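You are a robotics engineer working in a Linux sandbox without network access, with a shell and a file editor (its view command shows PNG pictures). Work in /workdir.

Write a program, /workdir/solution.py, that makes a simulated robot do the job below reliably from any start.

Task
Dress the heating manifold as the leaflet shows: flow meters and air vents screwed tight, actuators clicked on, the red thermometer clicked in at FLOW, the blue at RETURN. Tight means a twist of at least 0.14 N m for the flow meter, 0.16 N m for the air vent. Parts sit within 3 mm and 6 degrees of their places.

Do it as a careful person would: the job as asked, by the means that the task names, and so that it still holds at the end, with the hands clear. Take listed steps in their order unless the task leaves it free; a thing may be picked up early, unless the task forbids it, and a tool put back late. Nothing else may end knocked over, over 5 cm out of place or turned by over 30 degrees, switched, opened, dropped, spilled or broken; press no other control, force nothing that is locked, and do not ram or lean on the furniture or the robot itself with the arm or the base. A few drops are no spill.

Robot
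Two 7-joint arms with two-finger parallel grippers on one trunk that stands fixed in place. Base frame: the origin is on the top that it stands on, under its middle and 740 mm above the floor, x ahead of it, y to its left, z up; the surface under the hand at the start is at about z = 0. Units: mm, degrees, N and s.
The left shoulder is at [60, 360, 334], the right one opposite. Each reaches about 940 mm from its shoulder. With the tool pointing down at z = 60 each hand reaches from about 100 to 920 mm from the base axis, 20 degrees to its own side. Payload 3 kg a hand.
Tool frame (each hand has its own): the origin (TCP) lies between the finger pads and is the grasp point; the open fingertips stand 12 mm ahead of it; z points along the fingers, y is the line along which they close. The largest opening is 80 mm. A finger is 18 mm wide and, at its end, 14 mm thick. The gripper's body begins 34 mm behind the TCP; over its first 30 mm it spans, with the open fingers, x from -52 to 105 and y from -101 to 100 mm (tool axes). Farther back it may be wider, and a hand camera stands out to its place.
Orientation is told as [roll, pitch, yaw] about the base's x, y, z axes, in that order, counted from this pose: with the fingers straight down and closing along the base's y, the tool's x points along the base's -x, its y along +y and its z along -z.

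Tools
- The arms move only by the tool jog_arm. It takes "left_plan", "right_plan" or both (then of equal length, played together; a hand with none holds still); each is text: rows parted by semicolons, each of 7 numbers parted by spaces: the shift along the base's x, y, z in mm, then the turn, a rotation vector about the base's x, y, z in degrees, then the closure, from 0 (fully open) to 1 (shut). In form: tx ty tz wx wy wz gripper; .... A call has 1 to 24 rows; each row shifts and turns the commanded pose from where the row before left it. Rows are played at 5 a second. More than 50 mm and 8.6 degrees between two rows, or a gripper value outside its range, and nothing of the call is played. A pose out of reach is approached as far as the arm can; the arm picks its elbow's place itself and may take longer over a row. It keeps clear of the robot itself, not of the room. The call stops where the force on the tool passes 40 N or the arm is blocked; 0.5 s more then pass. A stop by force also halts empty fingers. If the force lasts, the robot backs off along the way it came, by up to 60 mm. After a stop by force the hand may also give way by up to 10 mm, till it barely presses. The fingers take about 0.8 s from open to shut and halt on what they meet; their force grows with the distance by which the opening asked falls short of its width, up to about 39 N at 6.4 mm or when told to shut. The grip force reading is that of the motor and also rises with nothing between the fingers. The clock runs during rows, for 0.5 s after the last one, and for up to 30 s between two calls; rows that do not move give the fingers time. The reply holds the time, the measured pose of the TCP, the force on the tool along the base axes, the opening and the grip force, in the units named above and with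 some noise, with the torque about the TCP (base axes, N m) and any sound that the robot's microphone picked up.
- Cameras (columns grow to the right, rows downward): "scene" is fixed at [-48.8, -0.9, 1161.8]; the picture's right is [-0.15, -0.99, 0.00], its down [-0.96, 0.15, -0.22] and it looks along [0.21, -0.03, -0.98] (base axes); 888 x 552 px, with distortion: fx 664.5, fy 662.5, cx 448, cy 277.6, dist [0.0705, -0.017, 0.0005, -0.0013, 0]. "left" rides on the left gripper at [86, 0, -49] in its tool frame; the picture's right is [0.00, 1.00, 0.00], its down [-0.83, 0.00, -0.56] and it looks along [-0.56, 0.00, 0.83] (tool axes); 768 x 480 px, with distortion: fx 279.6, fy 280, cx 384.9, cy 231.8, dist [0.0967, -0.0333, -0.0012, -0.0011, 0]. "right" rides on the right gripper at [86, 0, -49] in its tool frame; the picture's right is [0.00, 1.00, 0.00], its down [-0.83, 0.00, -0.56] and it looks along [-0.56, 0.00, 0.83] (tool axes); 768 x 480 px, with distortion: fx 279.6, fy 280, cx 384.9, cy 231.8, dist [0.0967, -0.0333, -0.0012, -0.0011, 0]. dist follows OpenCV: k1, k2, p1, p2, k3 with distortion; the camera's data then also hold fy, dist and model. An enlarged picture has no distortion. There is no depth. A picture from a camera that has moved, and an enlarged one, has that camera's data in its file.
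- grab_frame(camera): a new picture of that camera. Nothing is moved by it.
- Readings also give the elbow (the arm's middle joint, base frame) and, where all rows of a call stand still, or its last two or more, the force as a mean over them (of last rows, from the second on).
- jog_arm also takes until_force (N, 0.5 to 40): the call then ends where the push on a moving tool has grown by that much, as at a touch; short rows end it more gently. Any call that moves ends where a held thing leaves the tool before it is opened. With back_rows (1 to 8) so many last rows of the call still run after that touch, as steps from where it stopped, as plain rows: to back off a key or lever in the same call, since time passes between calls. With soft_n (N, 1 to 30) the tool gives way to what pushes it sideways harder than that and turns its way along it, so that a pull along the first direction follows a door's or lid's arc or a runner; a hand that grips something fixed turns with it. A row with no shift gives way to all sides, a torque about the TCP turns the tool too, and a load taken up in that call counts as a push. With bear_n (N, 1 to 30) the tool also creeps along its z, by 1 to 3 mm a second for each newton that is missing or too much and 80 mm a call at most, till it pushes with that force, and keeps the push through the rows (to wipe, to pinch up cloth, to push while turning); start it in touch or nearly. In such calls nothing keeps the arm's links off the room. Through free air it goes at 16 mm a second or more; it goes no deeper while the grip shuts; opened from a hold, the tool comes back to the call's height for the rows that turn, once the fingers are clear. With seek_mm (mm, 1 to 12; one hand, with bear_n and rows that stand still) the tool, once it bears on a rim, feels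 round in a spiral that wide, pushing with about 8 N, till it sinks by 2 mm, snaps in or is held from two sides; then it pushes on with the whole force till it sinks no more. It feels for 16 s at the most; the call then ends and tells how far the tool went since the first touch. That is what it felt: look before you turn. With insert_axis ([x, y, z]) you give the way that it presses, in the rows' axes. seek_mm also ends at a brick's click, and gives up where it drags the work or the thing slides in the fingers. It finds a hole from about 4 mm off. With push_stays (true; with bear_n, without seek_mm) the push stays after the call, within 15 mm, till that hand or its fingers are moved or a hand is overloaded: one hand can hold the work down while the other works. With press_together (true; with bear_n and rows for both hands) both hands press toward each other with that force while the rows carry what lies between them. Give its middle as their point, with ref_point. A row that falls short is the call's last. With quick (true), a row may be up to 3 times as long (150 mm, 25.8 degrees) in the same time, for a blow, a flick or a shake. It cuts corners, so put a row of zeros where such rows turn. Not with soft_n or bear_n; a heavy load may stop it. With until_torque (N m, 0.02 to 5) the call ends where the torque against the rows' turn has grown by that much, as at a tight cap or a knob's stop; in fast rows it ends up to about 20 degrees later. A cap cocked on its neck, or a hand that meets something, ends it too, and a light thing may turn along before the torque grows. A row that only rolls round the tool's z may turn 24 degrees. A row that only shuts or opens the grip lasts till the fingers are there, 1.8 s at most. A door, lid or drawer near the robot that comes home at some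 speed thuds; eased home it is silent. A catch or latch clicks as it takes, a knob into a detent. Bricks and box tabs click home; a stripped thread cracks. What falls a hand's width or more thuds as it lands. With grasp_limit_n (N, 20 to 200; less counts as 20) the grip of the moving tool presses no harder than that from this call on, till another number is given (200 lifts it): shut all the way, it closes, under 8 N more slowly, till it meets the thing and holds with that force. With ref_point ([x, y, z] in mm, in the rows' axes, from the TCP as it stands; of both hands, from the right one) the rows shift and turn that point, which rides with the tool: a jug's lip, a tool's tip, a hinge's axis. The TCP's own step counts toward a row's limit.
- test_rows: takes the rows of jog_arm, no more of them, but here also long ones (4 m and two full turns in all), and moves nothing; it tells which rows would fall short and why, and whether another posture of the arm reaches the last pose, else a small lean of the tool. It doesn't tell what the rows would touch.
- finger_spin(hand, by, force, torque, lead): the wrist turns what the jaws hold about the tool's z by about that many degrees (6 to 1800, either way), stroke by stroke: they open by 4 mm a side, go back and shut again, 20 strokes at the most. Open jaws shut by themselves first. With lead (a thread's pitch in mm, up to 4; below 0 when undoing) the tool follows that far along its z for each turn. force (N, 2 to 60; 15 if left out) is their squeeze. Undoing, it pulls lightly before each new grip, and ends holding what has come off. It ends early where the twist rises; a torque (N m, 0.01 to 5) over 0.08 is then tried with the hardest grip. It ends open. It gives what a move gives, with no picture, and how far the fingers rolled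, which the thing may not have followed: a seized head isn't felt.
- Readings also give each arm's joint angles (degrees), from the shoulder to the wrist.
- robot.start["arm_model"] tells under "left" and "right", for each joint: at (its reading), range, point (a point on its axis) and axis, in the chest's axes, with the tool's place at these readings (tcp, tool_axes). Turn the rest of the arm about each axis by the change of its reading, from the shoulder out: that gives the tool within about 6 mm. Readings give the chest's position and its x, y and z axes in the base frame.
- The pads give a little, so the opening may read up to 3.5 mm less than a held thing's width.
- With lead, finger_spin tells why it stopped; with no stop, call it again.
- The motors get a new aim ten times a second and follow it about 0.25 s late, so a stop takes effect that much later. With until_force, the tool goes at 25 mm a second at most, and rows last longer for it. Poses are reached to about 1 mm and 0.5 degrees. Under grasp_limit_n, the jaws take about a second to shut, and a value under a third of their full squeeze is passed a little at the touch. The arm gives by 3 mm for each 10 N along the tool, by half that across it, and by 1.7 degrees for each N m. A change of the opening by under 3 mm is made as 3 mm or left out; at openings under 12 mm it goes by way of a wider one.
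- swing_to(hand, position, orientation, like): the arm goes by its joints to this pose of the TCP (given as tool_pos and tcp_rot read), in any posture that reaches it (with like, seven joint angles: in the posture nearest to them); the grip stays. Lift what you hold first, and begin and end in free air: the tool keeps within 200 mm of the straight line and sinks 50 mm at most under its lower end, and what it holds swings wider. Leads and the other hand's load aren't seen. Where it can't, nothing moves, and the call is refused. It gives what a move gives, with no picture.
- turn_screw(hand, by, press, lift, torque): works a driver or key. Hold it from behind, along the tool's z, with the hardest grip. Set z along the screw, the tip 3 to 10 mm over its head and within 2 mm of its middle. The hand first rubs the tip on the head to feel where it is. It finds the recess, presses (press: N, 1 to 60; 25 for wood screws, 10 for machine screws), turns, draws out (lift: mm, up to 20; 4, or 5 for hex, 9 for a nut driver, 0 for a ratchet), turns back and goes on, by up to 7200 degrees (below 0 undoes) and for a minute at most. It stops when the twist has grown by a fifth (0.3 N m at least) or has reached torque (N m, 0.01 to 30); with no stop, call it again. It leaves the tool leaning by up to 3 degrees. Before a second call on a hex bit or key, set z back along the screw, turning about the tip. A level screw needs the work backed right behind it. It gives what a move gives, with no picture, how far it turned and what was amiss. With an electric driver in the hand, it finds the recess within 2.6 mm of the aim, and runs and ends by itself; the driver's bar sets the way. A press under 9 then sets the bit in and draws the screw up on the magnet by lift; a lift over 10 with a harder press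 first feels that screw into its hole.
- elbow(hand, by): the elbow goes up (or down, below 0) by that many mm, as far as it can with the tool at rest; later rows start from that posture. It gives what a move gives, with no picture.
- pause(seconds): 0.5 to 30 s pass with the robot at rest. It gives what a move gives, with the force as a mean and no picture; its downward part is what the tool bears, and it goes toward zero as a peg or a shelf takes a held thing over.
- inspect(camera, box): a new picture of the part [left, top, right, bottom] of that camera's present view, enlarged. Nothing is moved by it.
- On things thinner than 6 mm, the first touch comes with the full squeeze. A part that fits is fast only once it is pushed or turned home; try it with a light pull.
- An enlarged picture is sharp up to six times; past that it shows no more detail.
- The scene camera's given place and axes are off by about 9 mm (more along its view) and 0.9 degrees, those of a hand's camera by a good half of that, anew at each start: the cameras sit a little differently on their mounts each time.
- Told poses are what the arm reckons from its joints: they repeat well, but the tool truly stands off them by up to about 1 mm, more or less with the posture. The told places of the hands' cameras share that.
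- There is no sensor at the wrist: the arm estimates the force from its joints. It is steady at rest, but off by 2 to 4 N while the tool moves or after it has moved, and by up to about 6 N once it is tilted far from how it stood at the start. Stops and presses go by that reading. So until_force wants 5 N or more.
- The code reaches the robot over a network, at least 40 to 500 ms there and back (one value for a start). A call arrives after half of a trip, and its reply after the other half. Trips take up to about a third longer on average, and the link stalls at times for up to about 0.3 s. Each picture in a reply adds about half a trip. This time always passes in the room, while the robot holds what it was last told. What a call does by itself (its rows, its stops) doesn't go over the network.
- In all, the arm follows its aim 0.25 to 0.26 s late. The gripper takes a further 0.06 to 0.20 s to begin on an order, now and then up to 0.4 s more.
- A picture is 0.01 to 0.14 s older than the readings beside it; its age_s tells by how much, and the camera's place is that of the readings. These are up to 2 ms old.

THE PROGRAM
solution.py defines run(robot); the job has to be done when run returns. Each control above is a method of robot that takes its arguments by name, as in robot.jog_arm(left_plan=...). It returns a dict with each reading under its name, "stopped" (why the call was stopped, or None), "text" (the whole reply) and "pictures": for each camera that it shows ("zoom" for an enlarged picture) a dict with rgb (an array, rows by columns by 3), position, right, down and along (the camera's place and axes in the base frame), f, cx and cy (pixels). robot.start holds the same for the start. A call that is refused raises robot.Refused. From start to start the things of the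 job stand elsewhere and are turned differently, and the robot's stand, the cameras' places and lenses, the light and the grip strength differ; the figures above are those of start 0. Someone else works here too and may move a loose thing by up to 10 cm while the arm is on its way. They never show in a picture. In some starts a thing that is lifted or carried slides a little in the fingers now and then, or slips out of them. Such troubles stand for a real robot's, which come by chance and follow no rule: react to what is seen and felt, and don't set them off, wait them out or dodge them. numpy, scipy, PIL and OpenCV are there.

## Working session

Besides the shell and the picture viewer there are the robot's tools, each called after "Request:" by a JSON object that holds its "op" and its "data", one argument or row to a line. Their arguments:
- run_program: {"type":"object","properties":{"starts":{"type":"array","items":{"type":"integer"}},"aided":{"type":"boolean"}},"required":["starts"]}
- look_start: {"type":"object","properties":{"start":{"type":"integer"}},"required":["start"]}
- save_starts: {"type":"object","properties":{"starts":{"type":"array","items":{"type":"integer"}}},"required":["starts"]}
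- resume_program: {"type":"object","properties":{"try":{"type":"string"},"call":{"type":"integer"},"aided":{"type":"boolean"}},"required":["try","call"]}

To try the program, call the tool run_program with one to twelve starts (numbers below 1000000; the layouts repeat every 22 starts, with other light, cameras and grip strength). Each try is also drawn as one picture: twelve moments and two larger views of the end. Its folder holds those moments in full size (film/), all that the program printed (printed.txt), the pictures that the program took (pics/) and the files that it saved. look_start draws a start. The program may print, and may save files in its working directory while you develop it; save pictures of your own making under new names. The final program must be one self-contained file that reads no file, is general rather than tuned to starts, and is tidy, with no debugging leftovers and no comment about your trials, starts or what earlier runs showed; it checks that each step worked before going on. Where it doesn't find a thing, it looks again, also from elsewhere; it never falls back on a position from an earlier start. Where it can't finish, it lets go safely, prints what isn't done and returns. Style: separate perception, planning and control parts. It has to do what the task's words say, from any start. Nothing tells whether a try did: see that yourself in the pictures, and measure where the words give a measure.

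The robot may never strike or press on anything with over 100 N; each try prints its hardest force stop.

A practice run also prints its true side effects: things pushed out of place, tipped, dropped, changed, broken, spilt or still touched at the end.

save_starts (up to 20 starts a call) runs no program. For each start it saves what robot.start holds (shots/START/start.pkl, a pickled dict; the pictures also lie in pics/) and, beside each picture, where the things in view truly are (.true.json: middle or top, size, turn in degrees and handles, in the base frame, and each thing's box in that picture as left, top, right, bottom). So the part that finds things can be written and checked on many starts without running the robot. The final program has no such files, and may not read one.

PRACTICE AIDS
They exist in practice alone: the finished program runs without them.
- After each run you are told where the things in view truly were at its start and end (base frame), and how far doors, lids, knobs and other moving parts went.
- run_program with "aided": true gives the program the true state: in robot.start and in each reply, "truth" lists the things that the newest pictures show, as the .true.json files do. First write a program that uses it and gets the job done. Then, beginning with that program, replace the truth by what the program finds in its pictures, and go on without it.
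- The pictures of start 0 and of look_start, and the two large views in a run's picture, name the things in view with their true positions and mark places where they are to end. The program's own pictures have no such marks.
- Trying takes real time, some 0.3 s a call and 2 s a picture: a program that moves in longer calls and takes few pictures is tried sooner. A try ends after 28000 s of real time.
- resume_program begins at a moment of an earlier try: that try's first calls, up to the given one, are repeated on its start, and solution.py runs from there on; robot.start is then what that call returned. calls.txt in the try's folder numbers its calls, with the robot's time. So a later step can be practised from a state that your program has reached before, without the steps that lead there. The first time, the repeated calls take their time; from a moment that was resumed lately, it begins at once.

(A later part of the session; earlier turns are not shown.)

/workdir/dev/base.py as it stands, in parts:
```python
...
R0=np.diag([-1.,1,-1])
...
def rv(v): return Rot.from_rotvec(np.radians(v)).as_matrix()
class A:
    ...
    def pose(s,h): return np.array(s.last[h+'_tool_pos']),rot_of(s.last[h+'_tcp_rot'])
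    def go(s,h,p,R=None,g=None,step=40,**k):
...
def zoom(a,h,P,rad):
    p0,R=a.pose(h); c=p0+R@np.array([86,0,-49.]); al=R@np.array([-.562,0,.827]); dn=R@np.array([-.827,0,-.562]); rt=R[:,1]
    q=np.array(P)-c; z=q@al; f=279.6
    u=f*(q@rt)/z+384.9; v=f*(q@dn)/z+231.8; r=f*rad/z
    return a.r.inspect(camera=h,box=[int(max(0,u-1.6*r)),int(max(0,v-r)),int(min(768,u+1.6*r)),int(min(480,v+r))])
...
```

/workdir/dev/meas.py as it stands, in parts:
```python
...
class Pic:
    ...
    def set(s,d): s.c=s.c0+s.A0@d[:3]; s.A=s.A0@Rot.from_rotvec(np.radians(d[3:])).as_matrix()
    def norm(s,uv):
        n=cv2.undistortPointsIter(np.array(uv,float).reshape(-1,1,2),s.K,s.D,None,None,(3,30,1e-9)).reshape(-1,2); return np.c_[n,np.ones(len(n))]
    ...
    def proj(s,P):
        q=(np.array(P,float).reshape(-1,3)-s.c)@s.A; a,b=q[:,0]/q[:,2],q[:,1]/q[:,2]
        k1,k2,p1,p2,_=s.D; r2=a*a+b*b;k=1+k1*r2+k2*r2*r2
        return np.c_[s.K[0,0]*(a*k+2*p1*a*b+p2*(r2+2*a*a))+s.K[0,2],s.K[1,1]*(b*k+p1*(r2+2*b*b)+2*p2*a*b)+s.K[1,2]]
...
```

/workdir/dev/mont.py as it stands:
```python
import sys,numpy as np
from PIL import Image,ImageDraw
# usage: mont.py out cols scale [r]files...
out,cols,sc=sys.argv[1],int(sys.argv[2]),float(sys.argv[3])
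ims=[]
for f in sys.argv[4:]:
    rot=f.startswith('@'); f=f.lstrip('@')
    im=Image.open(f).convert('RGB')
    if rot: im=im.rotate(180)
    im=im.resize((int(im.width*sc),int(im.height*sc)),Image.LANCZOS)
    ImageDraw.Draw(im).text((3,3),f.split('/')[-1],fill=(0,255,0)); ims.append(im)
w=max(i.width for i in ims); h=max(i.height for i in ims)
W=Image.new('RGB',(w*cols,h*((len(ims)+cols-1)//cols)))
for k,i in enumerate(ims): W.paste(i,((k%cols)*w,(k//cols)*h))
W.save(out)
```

View /workdir/v/m.png

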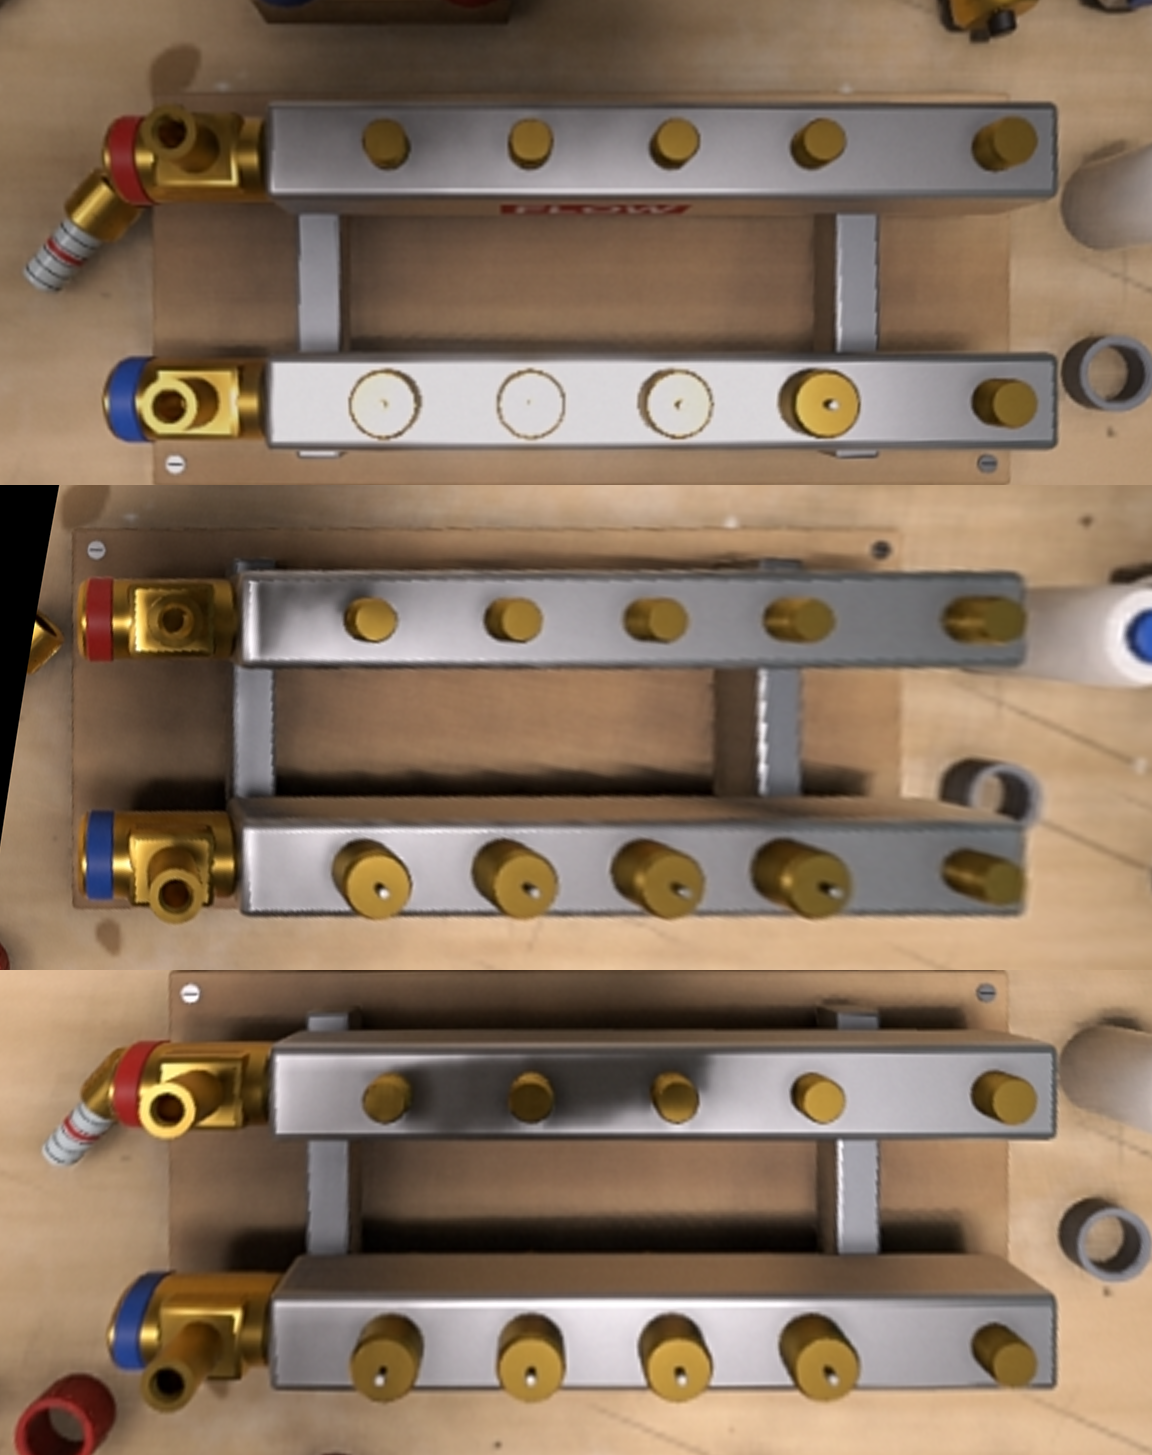

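```bash
cd /workdir; cat dev/base.py > solution.py; cat >> solution.py <<'E'
def view(a,h,P,yaw,el,dist,rad):
    R=rv([0,0,yaw])@rv([0,el-56,0])@R0
    al=R@np.array([-.562,0,.827]); c=np.array(P)-al*dist
    p=c-R@np.array([86,0,-49])
    p0,Ra=a.pose(h)
    a.go(h,[p0[0],p0[1],max(p0[2],230)]); a.go(h,[p[0],p[1],max(p[2],230)],R)
    a.go(h,p,R); a.last=a.r.pause(seconds=1); print(p.round(),a.last[h+'_tool_pos'],a.last[h+'_joint angles'])
    zoom(a,h,np.array(P)-7*R[:,1],rad)
def run(robot):
    a=A(robot)
    a.go('right',[450,-500,350])
    h='left'
    view(a,h,[454,182,11],-41,56,150,35)
    view(a,h,[465,55,25],-90,15,260,35)
    view(a,h,[213,142,8],-90,15,230,22)
    view(a,h,[353,126,11],-131,30,230,25)
    view(a,h,[286,55,80],-30,12,200,25)
    zoom(a,h,[286,-17-6,70],20)
    view(a,h,[372,-17,70],-30,22,200,18)
    view(a,h,[372,-223,70],-50,22,200,18)
    view(a,h,[490,-189,27],-90,30,250,35)
    view(a,h,[460,-255,16],-90,70,190,35)
    view(a,h,[377,-410,21],-90,35,250,35)
    view(a,h,[377,-410,21],-90,80,220,35)
    view(a,h,[294,-322,6],-90,60,220,20)
E
```

```text
(no output)
```

Request:
{"op": "run_program", "data": {
  "starts": [0]
}}

```text
start 0: the program ran to its end; ended at 70 s after 62 calls; force stops 0; side effects: none; picture: runs/008_start0/film.png
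truly, at the start (base frame, mm): locking collar middle [149.0, 119.0, 8.0], turned 125.0 degrees; adapter ring middle [254.0, -422.0, 6.0], turned 124.0 degrees; locking collar middle [90.0, 160.0, 8.0], turned -8.0 degrees; adapter ring middle [172.0, -166.0, 6.0], turned -134.0 degrees; locking collar middle [213.0, 142.0, 8.0], turned -172.0 degrees; adapter ring middle [585.0, -314.0, 6.0], turned 143.0 degrees; locking collar middle [177.0, 25.0, 8.0], turned -61.0 degrees; adapter ring middle [294.0, -322.0, 6.0], turned -150.0 degrees; flow meter middle [353.0, 126.0, 11.0], turned 136.0 degrees; valve actuator middle [368.0, -325.0, 27.0], turned -66.0 degrees; flow meter middle [213.0, 209.0, 11.0], turned -69.0 degrees; valve actuator middle [377.0, -410.0, 21.0], turned -35.0 degrees; flow meter middle [454.0, 182.0, 11.0], turned 139.0 degrees; valve actuator middle [478.0, -328.0, 21.0], turned -125.0 degrees; flow meter middle [328.0, 299.0, 11.0], turned -170.0 degrees; valve actuator middle [515.0, -504.0, 21.0], turned -98.0 degrees
truly, at the end (base frame, mm): adapter ring middle [172.0, -166.0, 6.0], turned -134.0 degrees; adapter ring middle [585.0, -314.0, 6.0], turned 143.0 degrees; adapter ring middle [294.0, -322.0, 6.0], turned -150.0 degrees; flow meter middle [353.0, 126.0, 11.0], turned 136.0 degrees; valve actuator middle [368.0, -325.0, 27.0], turned -66.0 degrees; valve actuator middle [377.0, -410.0, 21.0], turned -35.0 degrees; flow meter middle [454.0, 182.0, 11.0], turned 139.0 degrees; valve actuator middle [478.0, -328.0, 21.0], turned -125.0 degrees; flow meter middle [328.0, 299.0, 11.0], turned -170.0 degrees; valve actuator middle [515.0, -504.0, 21.0], turned -98.0 degrees; air vent middle [490.0, -189.0, 27.0], turned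 -89.0 degrees; red thermometer middle [465.0, -43.0, 22.0], turned -90.0 degrees; air vent middle [464.0, -263.0, 16.0], turned 71.0 degrees; blue thermometer middle [465.0, 33.0, 22.0], turned -90.0 degrees; leaflet middle [619.0, -59.0, 133.0], turned -90.0 degrees
[455. 181.  86.] [455.7, 181.2, 86.3] [13.9, 11.2, 9.4, 149.6, -4.5, 19.4, -13.6]
[465. 209. 111.] [465.5, 209.7, 110.2] [28.4, 9.8, -17.5, 146.9, 75.0, 44.7, -144.1]
[213. 267.  86.] [312.0, 244.5, 224.1] [-48.9, -64.2, 52.5, 173.7, 78.9, 98.1, -137.1]
[419. 202. 119.] [418.1, 201.9, 119.0] [-78.3, -48.6, 95.2, 144.6, 73.5, 79.7, -166.8]
[200. 105. 145.] [318.5, 156.2, 229.1] [-20.0, -63.6, 55.8, 173.8, 90.1, 72.7, -112.5]
[297.  26. 152.] [297.1, 26.1, 151.9] [-18.0, -49.0, 100.5, 156.6, 111.2, 18.9, -44.2]
[ 316. -156.  152.] [315.2, -157.1, 151.0] [-46.8, -41.6, 120.0, 128.7, 99.4, 14.3, -56.4]
[490. -71. 145.] [489.8, -71.5, 145.2] [-83.6, -36.9, 123.3, 120.1, 80.0, 46.6, -102.7]
[ 460. -261.  126.] [460.5, -260.7, 126.2] [-94.2, -71.7, 123.6, 54.7, 44.3, 85.0, -46.8]
[ 377. -303.  149.] [377.0, -302.5, 148.2] [-75.8, -52.6, 128.9, 93.0, 69.5, 47.1, -66.4]
[ 377. -430.  158.] [376.9, -353.7, 229.6] [-86.4, -62.5, 123.6, 56.8, 50.6, 78.9, -41.6]
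[ 294. -294.  141.] [293.6, -294.1, 141.2] [-84.0, -45.4, 147.5, 86.6, 25.2, 59.9, -33.5]
```

```bash
cd /workdir; P=$(ls -d runs/* | tail -1)/pics; ls $P/*zoom.png | xargs -n1 basename | tr '\n' ' '; python3 dev/mont.py v/m.png 4 .55 $(ls $P/*zoom.png | sed 's/^/@/'); cat $P/../printed.txt | cut -c1-400
```

```text
007_zoom.png 013_zoom.png 019_zoom.png 025_zoom.png 031_zoom.png 032_zoom.png 038_zoom.png 044_zoom.png 050_zoom.png 056_zoom.png 062_zoom.png 068_zoom.png 074_zoom.png [455. 181.  86.] [455.7, 181.2, 86.3] [13.9, 11.2, 9.4, 149.6, -4.5, 19.4, -13.6]
[465. 209. 111.] [465.5, 209.7, 110.2] [28.4, 9.8, -17.5, 146.9, 75.0, 44.7, -144.1]
[213. 267.  86.] [312.0, 244.5, 224.1] [-48.9, -64.2, 52.5, 173.7, 78.9, 98.1, -137.1]
[419. 202. 119.] [418.1, 201.9, 119.0] [-78.3, -48.6, 95.2, 144.6, 73.5, 79.7, -166.8]
[200. 105. 145.] [318.5, 156.2, 229.1] [-20.0, -63.6, 55.8, 173.8, 90.1, 72.7, -112.5]
[297.  26. 152.] [297.1, 26.1, 151.9] [-18.0, -49.0, 100.5, 156.6, 111.2, 18.9, -44.2]
[ 316. -156.  152.] [315.2, -157.1, 151.0] [-46.8, -41.6, 120.0, 128.7, 99.4, 14.3, -56.4]
[490. -71. 145.] [489.8, -71.5, 145.2] [-83.6, -36.9, 123.3, 120.1, 80.0, 46.6, -102.7]
[ 460. -261.  126.] [460.5, -260.7, 126.2] [-94.2, -71.7, 123.6, 54.7, 44.3, 85.0, -46.8]
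[ 377. -303.  149.] [377.0, -302.5, 148.2] [-75.8, -52.6, 128.9, 93.0, 69.5, 47.1, -66.4]
[ 377. -430.  158.] [376.9, -353.7, 229.6] [-86.4, -62.5, 123.6, 56.8, 50.6, 78.9, -41.6]
[ 294. -294.  141.] [293.6, -294.1, 141.2] [-84.0, -45.4, 147.5, 86.6, 25.2, 59.9, -33.5]
```

View /workdir/v/m.png

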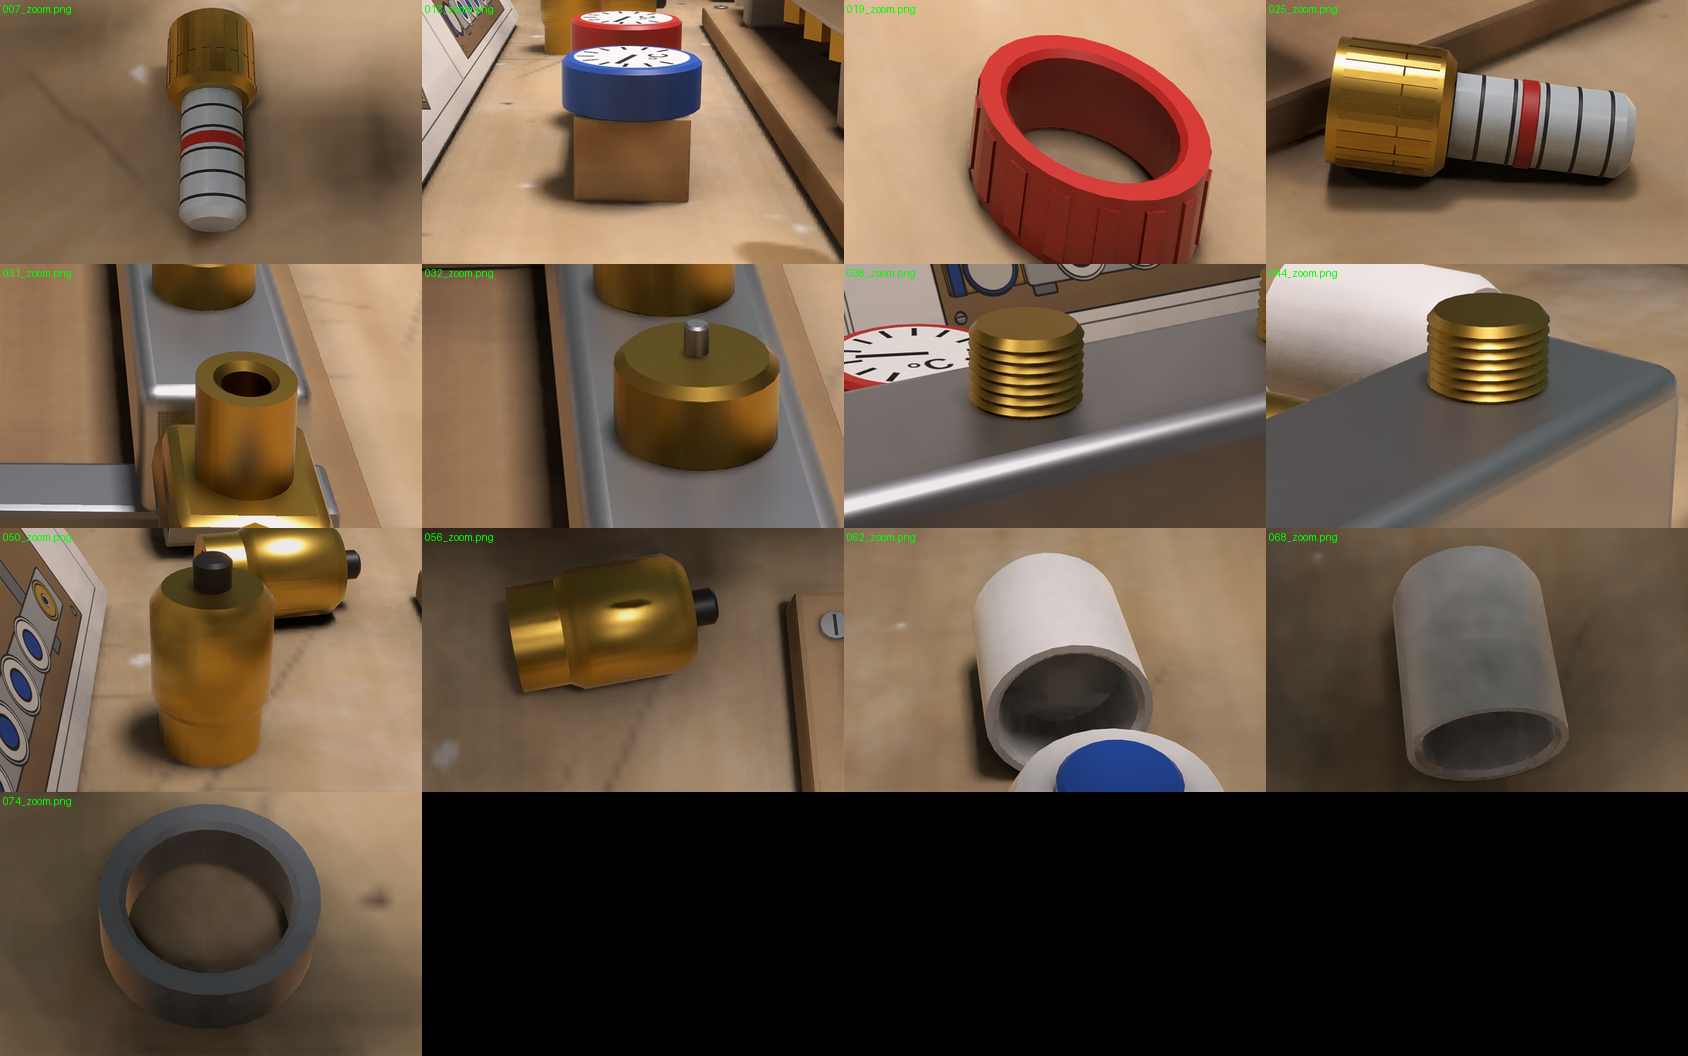

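```bash
cd /workdir; cat > /tmp/a.py <<'E'
import sys; sys.path.insert(0,'dev')
from meas import *
d=np.load('dev/d_left0.npy')
def P(n):
    p=Pic(f'runs/008_start0/pics/{n:03d}_zoom.png'); p.set(d); return p
def axial(p,c,ax,hw=24,hh=32,res=.1):
    c=np.array(c,float); ax=np.array(ax,float); ax/=np.linalg.norm(ax); s=np.cross(c-p.c,ax); s/=np.linalg.norm(s)
    H,W=np.meshgrid(np.arange(hh,-hh,-res),np.arange(-hw,hw,res),indexing='ij')
    uv=p.proj(c+H.reshape(-1,1)*ax+W.reshape(-1,1)*s).reshape(*H.shape,2).astype('f4')
    im=cv2.remap(p.rgb,uv[...,0],uv[...,1],cv2.INTER_CUBIC); im=(255*(im/255.)**.7).astype('u1')
    for h in range(-30,31,5):
        y=int((hh-h)/res)
        for w in range(-20,21,5):
            x=int((w+hw)/res); cv2.drawMarker(im,(x,y),(0,255,0),cv2.MARKER_CROSS,7)
        cv2.putText(im,str(h),(0,y+4),0,.4,(0,255,255))
    return im
def dr(yaw,tilt): 
    y,t=np.radians([yaw,tilt]); return [np.sin(t)*np.cos(y),np.sin(t)*np.sin(y),np.cos(t)]
Z=[0,0,1]
ims=[axial(P(25),[353,126,11],dr(136,97)),axial(P(13),[465,33,22],Z),axial(P(56),[464,-263,16],dr(-161+0,90)),axial(P(50),[490,-189,27],Z),
 axial(P(31),[286,54,70],Z),axial(P(32),[286,-17,60],Z),axial(P(38),[372,-17,60],Z),axial(P(44),[372,-221,60],Z)]
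Image.fromarray(np.vstack([np.hstack(ims[:4]),np.hstack(ims[4:])])).save('v/m.png')
E
python3 /tmp/a.py
```

```text
(no output)
```

View /workdir/v/m.png

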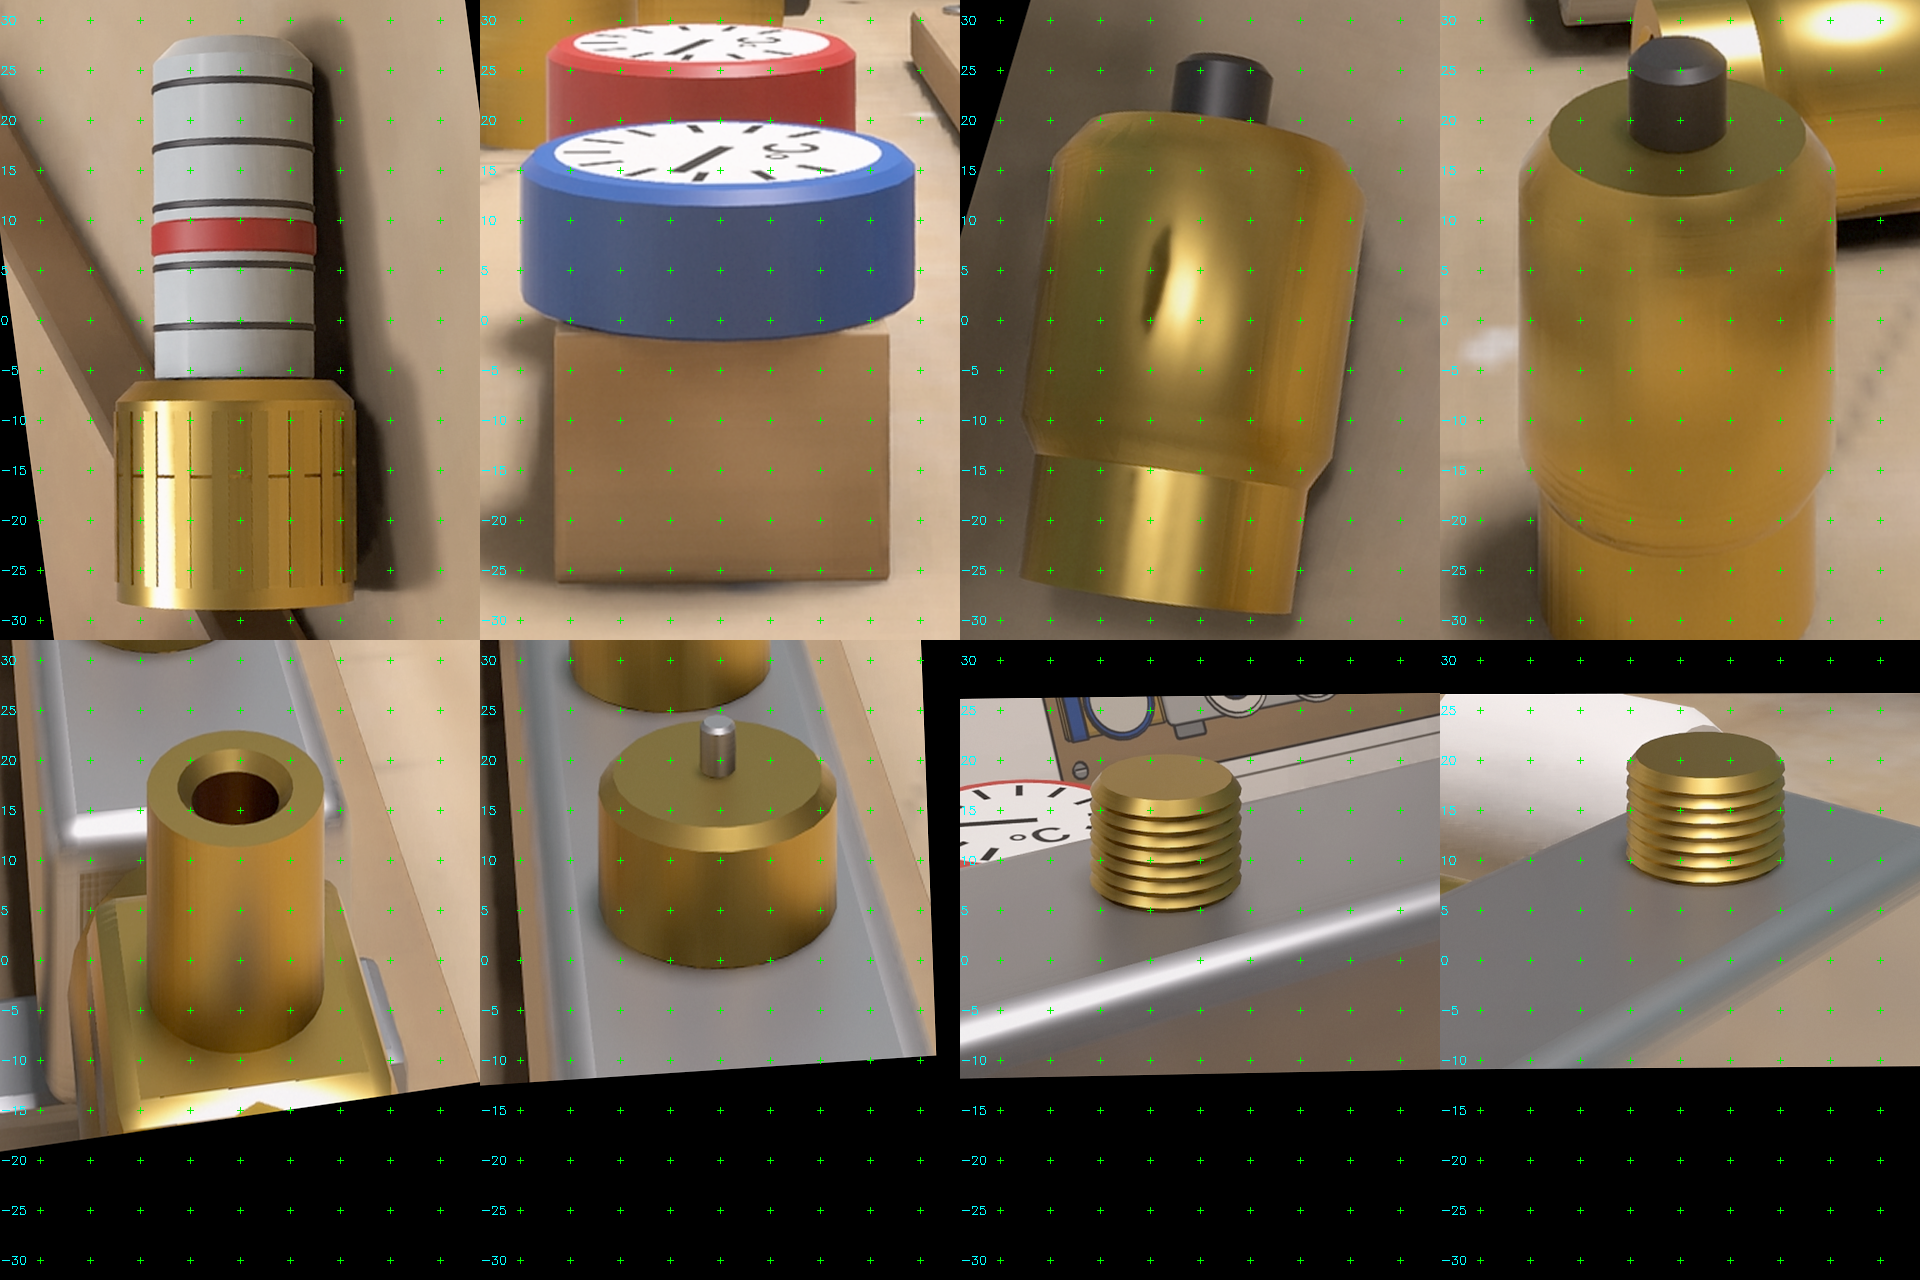

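```bash
cd /workdir; mkdir -p src; cat > src/00_head.py <<'E'
"""Dresses a floor heating manifold with two arms, in the order of its leaflet.

Sections: geometry, what the things look like, perception, planning, control, the job.
Lengths are in mm and angles in degrees, in the robot's base frame unless a name says otherwise.
"""
import itertools
from dataclasses import dataclass, field
from functools import cached_property

import cv2
import numpy as np
from scipy.optimize import least_squares
from scipy.spatial.transform import Rotation

# ======================================================================================
# Geometry
# ======================================================================================

EX, EY, UP = np.eye(3)
HANDS = ("left", "right")
TOOL_DOWN = np.diag([-1.0, 1.0, -1.0])


def unit(v):
    v = np.asarray(v, float)
    return v / np.maximum(np.linalg.norm(v, axis=-1, keepdims=True), 1e-12)


def turn(vector):
    """Rotation matrix of a rotation vector."""
    return cv2.Rodrigues(np.radians(np.asarray(vector, float)))[0]


def turn_vector(matrix):
    return np.degrees(Rotation.from_matrix(matrix).as_rotvec())


def angle_between(a, b):
    return float(np.degrees(np.arccos(np.clip(unit(a) @ unit(b), -1, 1))))


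def turn_onto(a, b):
    """The shortest rotation that takes direction a to direction b."""
    return turn(unit(np.cross(a, b)) * angle_between(a, b))


def direction(heading, tilt=90.0):
    """Unit vector that leans by tilt from the vertical toward heading."""
    h, t = np.radians([heading, tilt])
    return np.array([np.sin(t) * np.cos(h), np.sin(t) * np.sin(h), np.cos(t)])


def heading_of(v):
    return float(np.degrees(np.arctan2(v[1], v[0])))


def ramp(x, low, high):
    """0 at low, 1 at high and linear between them."""
    return np.clip((x - low) / (high - low), 0, 1)


def grid(*axes):
    """All combinations of the given values, one to a row."""
    return np.stack(np.meshgrid(*axes, indexing="ij"), -1).reshape(-1, len(axes)).astype(float)


def span(half, step):
    return np.linspace(-half, half, 2 * int(np.ceil(half / step)) + 1)


class Pose:
    """A rigid placement. The z axis of a part runs from its foot to its top."""

    def __init__(self, p, R=np.eye(3)):
        self.p, self.R = np.array(p, float), np.array(R, float)

    @classmethod
    def along(cls, p, axis):
        side = unit(np.cross(EY if abs(axis[1]) < 0.9 else EX, axis))
        return cls(p, np.column_stack([side, np.cross(axis, side), axis]))

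    @property
    def axis(self):
        return self.R[:, 2]

    def at(self, height):
        return self.p + height * self.axis

    def __call__(self, points):
        return np.asarray(points, float) @ self.R.T + self.p

    def local(self, points):
        return (np.asarray(points, float) - self.p) @ self.R

    def __mul__(self, other):
        return Pose(self(other.p), self.R @ other.R)

    def inverse(self):
        return Pose(-self.p @ self.R, self.R.T)

    def shifted(self, by):
        return Pose(self.p + by, self.R)

    def turned(self, R, about):
        return Pose(about + R @ (self.p - about), R @ self.R)


E
cat > dev/lathe_tmp.py <<'E'
E
cat > src/10_shapes.py <<'E'
# ======================================================================================
# What the things look like
# ======================================================================================

BRASS, RED, BLUE, PALE, PLAIN = range(5)


class Lathe:
    """A solid of revolution. Its outline lists (radius, height, colour of the face that follows),
    from the underside outward, up the wall and inward across the top."""

    CELL = 0.2

    def __init__(self, outline):
        self.rh = np.array([corner[:2] for corner in outline], float)
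        self.colours = np.array([corner[2] for corner in outline])
        self.radius, self.height = self.rh.max(0)
        self.core = np.zeros((int(self.height / self.CELL) + 8, int(self.radius / self.CELL) + 8), np.uint8)
        cv2.fillPoly(self.core, [np.int32(np.round(self.rh / self.CELL + [0, 3]))], 1)
        self.core = cv2.erode(self.core, np.ones((3, 3), np.uint8))
        self.step = np.roll(self.rh, -1, 0) - self.rh
        self.length = np.linalg.norm(self.step, axis=1)
        self.normal = unit(self.step[:, ::-1] * [1, -1])

    def _in_sight(self, points, eye):
        """Which points the solid itself does not hide; all in its own frame."""
        reach = np.arange(0.8, np.hypot(self.height, 2 * self.radius), 1.3)
        probe = points[:, None] + unit(eye - points)[:, None] * reach[:, None]
        col = np.clip(np.hypot(probe[..., 0], probe[..., 1]) / self.CELL + 0.5, 0, self.core.shape[1] - 1)
        row = np.clip(probe[..., 2] / self.CELL + 3.5, 0, self.core.shape[0] - 1)
        return ~self.core[row.astype(int), col.astype(int)].any(1)

    @staticmethod
    def _points(r, h, phi):
        return np.stack(np.broadcast_arrays(r * np.cos(phi), r * np.sin(phi), h), -1).reshape(-1, 3)

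    def edges(self, pose, eye, spacing):
        """Points and tangents of the rims and the silhouette that are seen from eye."""
        eye = pose.local(eye)
        toward, away = np.arctan2(eye[1], eye[0]), max(np.hypot(*eye[:2]), 1e-6)
        points, tangents = [], []
        for (r, h), (dr, dh), (nr, nh), length in zip(self.rh, self.step, self.normal, self.length):
            if r > 0:
                count = max(8, int(2 * np.pi * r / spacing))
                phi = toward + 2 * np.pi * np.arange(count) / count
                points.append(self._points(r, h, phi))
                tangents.append(self._points(1.0, 0.0, phi + np.pi / 2))
            grazing = (nr * r - nh * (eye[2] - h)) / (nr * away) if nr > 0.1 else 2
            if abs(grazing) < 1 and r + dr > 0:
                count = max(1, int(length / spacing))
                t = (np.arange(count) + 0.5) / count
                for phi in toward + np.arccos(grazing) * np.array([1, -1]):
                    points.append(self._points(r + t * dr, h + t * dh, phi))
                    tangents.append(self._points(np.full(count, dr / length), dh / length, phi))
        points, tangents = np.vstack(points), np.vstack(tangents)
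        seen = self._in_sight(points, eye)
        return pose(points[seen]), tangents[seen] @ pose.R.T

    def skin(self, pose, eye, spacing):
        """Points on the coloured faces that are seen from eye, their colours and their apparent areas."""
        eye = pose.local(eye)
        points, colours, areas = [], [], []
        for (r, h), (dr, dh), (nr, nh), length, colour in zip(self.rh, self.step, self.normal, self.length,
                                                              self.colours):
            if colour == PLAIN or r + dr / 2 <= 0:
                continue
            rows, count = max(1, int(length / spacing)), max(8, int(2 * np.pi * (r + dr / 2) / spacing))
            t, phi = grid((np.arange(rows) + 0.5) / rows, 2 * np.pi * np.arange(count) / count).T
            face = self._points(r + t * dr, h + t * dh, phi)
            facing = np.sum(self._points(nr, nh, phi) * unit(eye - face), 1)
            front = facing > 0.25
            points.append(face[front])
            colours.append(np.full(front.sum(), colour))
            areas.append((facing * length / rows * 2 * np.pi * (r + t * dr) / count)[front])
        points = np.vstack(points)
        seen = self._in_sight(points, eye)
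        return pose(points[seen]), np.concatenate(colours)[seen], np.concatenate(areas)[seen]


E
cat > dev/fit0.py <<'E'
import sys; sys.path.insert(0,'dev')
from meas import *
exec(open('src/00_head.py').read()); exec(open('src/10_shapes.py').read())
def match(p,P,T,reach):
    if not hasattr(p,'L'): p.L=cv2.GaussianBlur(np.log(p.rgb.astype('f4')+12),(0,0),1.)
    z=(P-p.c)@p.A[:,2]; uv=p.proj(P); t=unit(p.proj(P+.1*T)-uv); n=t[:,::-1]*[1,-1]; k=p.K[0,0]/z
    ok=(z>20)&(uv[:,0]>8)&(uv[:,0]<760)&(uv[:,1]>8)&(uv[:,1]<472)
    if ok.sum()<10: return None
    P,uv,n,t,k=P[ok],uv[ok],n[ok],t[ok],k[ok]
    m=int(np.ceil(reach*k.mean()/.5))+2; s=np.arange(-m,m+1)*.5; prof=0
    for a in (-.4,0,.4):
        q=(uv[:,None]+n[:,None]*s[:,None]+(t*k[:,None]*a)[:,None]).astype('f4'); prof=prof+cv2.remap(p.L,q[...,0],q[...,1],cv2.INTER_LINEAR,borderMode=cv2.BORDER_REPLICATE)/3
    g=np.linalg.norm(prof[:,2:]-prof[:,:-2],axis=2); s=s[1:-1]
    pk=(g[:,1:-1]>=g[:,2:])&(g[:,1:-1]>g[:,:-2]); sc=np.minimum(g[:,1:-1],.15)*pk*np.exp(-.5*(s[1:-1]/(reach*k[:,None]*.7))**2)
    i=sc.argmax(1)+1; r=np.arange(len(i)); a,b,c=g[r,i-1],g[r,i],g[r,i+1]
    off=s[i]+.25*(a-c)/np.minimum(a-2*b+c,-1e-9); good=sc.max(1)>.012
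    return P[good],n[good],(uv+n*off[:,None])[good],k[good]
def fit(make,x0,pics,sig,reaches=(2,1.2,.7,.5,.4,.4),dcam=None):
    # make(x)-> list of (outline,pose); shape parameters handled by moving each sample with its nearest vertex
    x=np.array(x0,float); x0=x.copy()
    for reach in reaches:
        M=[]; bodies=make(x)
        if dcam is not None:
            for p in pics: p.set(x[dcam])
        for bi,(o,pose) in enumerate(bodies):
            L=Lathe(o)
            for p in pics:
                uv=p.proj(pose.p)[0]
                if not(-300<uv[0]<1068 and -300<uv[1]<780): continue
                m=match(p,*L.edges(pose,p.c,1.),reach)
                if m is None or not len(m[0]): continue
                q=pose.local(m[0]); rh=np.c_[np.hypot(q[:,0],q[:,1]),q[:,2]]; phi=np.arctan2(q[:,1],q[:,0])
                t=np.clip(np.einsum('ijk,jk->ij',rh[:,None]-L.rh,L.step)/np.maximum(L.length**2,1e-9),0,1)
                j=np.linalg.norm(L.rh+t[...,None]*L.step-rh[:,None],axis=2).argmin(1); M.append((bi,p,j,t[np.arange(len(j)),j],phi,m))
        def res(x):
            b=make(x); o=[]
            if dcam is not None:
                for p in pics: p.set(x[dcam])
            for bi,p,j,t,phi,m in M:
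                rh=np.array([c[:2] for c in b[bi][0]],float); rh=rh[j]+t[:,None]*(np.roll(rh,-1,0)-rh)[j]
                o.append(np.sum((p.proj(b[bi][1](Lathe._points(rh[:,0],rh[:,1],phi)))-m[2])*m[1],1)/m[3])
            return np.r_[np.concatenate(o),(x-x0)/sig*.2]
        r=least_squares(res,x,loss='cauchy',f_scale=reach/2.5,max_nfev=8); x=r.x
    print('n',len(r.fun),'med',np.median(abs(r.fun)).round(3)); return x
def draw(p,bodies):
    im=(255*(p.rgb/255.)**.7).astype('u1')
    for o,pose in bodies:
        for u in p.proj(Lathe(o).edges(pose,p.c,1.)[0]):
            if abs(u).max()<2000: cv2.circle(im,(int(u[0]*16),int(u[1]*16)),16,(0,255,0),-1,cv2.LINE_AA,4)
    return im
E
cat > /tmp/a.py <<'E'
exec(open('dev/fit0.py').read())
d=np.load('dev/d_left0.npy')
fs=[f for f in sorted(glob.glob('runs/007_start0/pics/*zoom.png')) if 6<int(os.path.basename(f)[:3])<110]+[f'runs/008_start0/pics/{n:03d}_zoom.png' for n in (31,32,38,44)]
pics=[Pic(f) for f in fs]
for p in pics: p.set(d)
names='x y yaw z dx pitch yv yw zw r1 h1 r2 h2 rv hv rw rb rc c1 cv'.split()
def make(x):
    X,Y,yaw,z,dx,pitch,yv,yw,zw,r1,h1,r2,h2,rv,hv,rw,rb,rc,c1,cv=x[:20]; M=Pose([X,Y,z],turn([0,0,yaw])); B=BRASS
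    st=lambda r,h:[(0,0,B),(r,0,B),(r,h-c1,B),(r-c1,h,B),(0,h,B)]
    va=[(0,0,B),(rv,0,B),(rv,hv-cv,B),(rv-cv,hv,B),(0,hv,B)]
    we=[(0,0,B),(rw,0,B),(rw,20,B),(rc,20,B),(rb,20-rc+rb,B),(rb,1,B),(0,1,B)]
    o=[]
    for i in (0,1,3): o+=[(st(r1,h1),M*Pose([dx,-i*pitch,0])),(va,M*Pose([0,-i*pitch,0]))]
    for a in (0,dx): o+=[(st(r2,h2),M*Pose([a,yv,0])),(we,M*Pose([a,yw,zw-20]))]
    return o
x0=np.r_[286.5,-17.5,0,64,85,48,-203,70,21,7.5,10,8,10,12,12,9,4.4,5.9,1.2,1.5,d]
for z in (66,):
  x0[3]=z; x0[0]=287
  x=fit(make,x0,pics,np.r_[np.full(20,3.),3,3,3,.5,.5,.5],reaches=(3,2.5,2,1.2,.8,.5,.4,.4),dcam=slice(20,26))
  print(dict(zip(names,x.round(2).tolist())),x[20:].round(2))
np.save('dev/d_left0b.npy',x[20:])
ims=[cv2.resize(draw(p,make(x)),None,fx=.6,fy=.6,interpolation=cv2.INTER_AREA) for p in [pics[i] for i in (1,4,7,16,21,26,-4,-3,-2)]]
Image.fromarray(np.vstack([np.hstack(ims[i:i+3]) for i in (0,3,6)])).save('v/m.png')
E
time python3 /tmp/a.py
```

```text
n 8348 med 0.09
{'x': 285.75, 'y': -15.62, 'yaw': 0.17, 'z': 66.7, 'dx': 89.72, 'pitch': 49.84, 'yv': -210.78, 'yw': 68.81, 'zw': 19.63, 'r1': 7.74, 'h1': 7.97, 'r2': 5.8, 'h2': 3.57, 'rv': 11.89, 'hv': 12.55, 'rw': 8.95, 'rb': 4.39, 'rc': 5.81, 'c1': -0.07, 'cv': 1.48} [ 6.94 -2.15  2.11  0.11  0.15 -0.04]
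real	0m12.344s
user	0m16.625s
sys	0m0.325s
```

View /workdir/v/m.png

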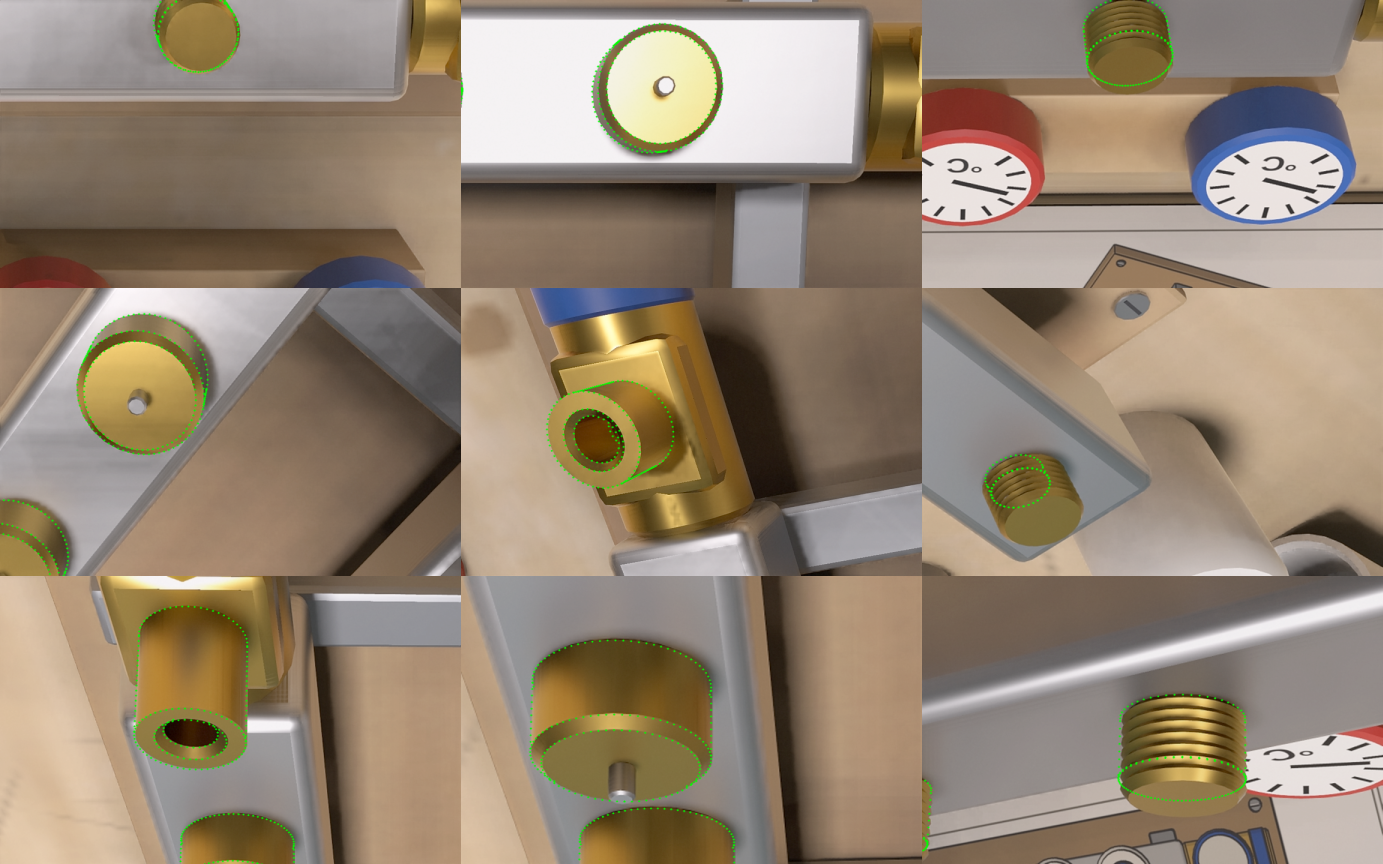

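```bash
cd /workdir; python3 - <<'E'
s=open('dev/fit0.py').read()
s=s.replace("np.log(p.rgb.astype('f4')+12),(0,0),1.)","np.log(p.rgb.astype('f4')+12)@np.array([[.2,.4,.1],[1,-1,0],[0,1,-1]],'f4').T,(0,0),1.2)").replace(",.15)*pk",",.3)*pk")
open('dev/fit0.py','w').write(s)
s=open('/tmp/a.py').read()
s=s.replace("x0=np.r_[286.5,-17.5,0,64,85,48,-203,70,21,7.5,10,8,10,12,12,9,4.4,5.9,1.2,1.5,d]","x0=np.r_[285.75,-15.6,0,66.7,90,50,-215,69,19.6,7.75,11,8.75,11,12,12.5,9,4.4,5.9,1.2,1.5,np.load('dev/d_left0b.npy')]").replace("x0[3]=z; x0[0]=287","pass").replace("reaches=(3,2.5,2,","reaches=(2,1.5,")
open('/tmp/a.py','w').write(s)
E
python3 /tmp/a.py; cp /tmp/a.py dev/fit_manifold.py
```

```text
n 9270 med 0.085
{'x': 285.77, 'y': -15.35, 'yaw': 0.01, 'z': 66.77, 'dx': 89.87, 'pitch': 49.92, 'yv': -214.67, 'yw': 68.92, 'zw': 19.55, 'r1': 7.71, 'h1': 10.39, 'r2': 8.42, 'h2': 10.31, 'rv': 11.91, 'hv': 12.42, 'rw': 8.96, 'rb': 4.39, 'rc': 5.82, 'c1': 1.02, 'cv': 1.48} [ 7.18 -2.08  1.74  0.12  0.1   0.11]
```

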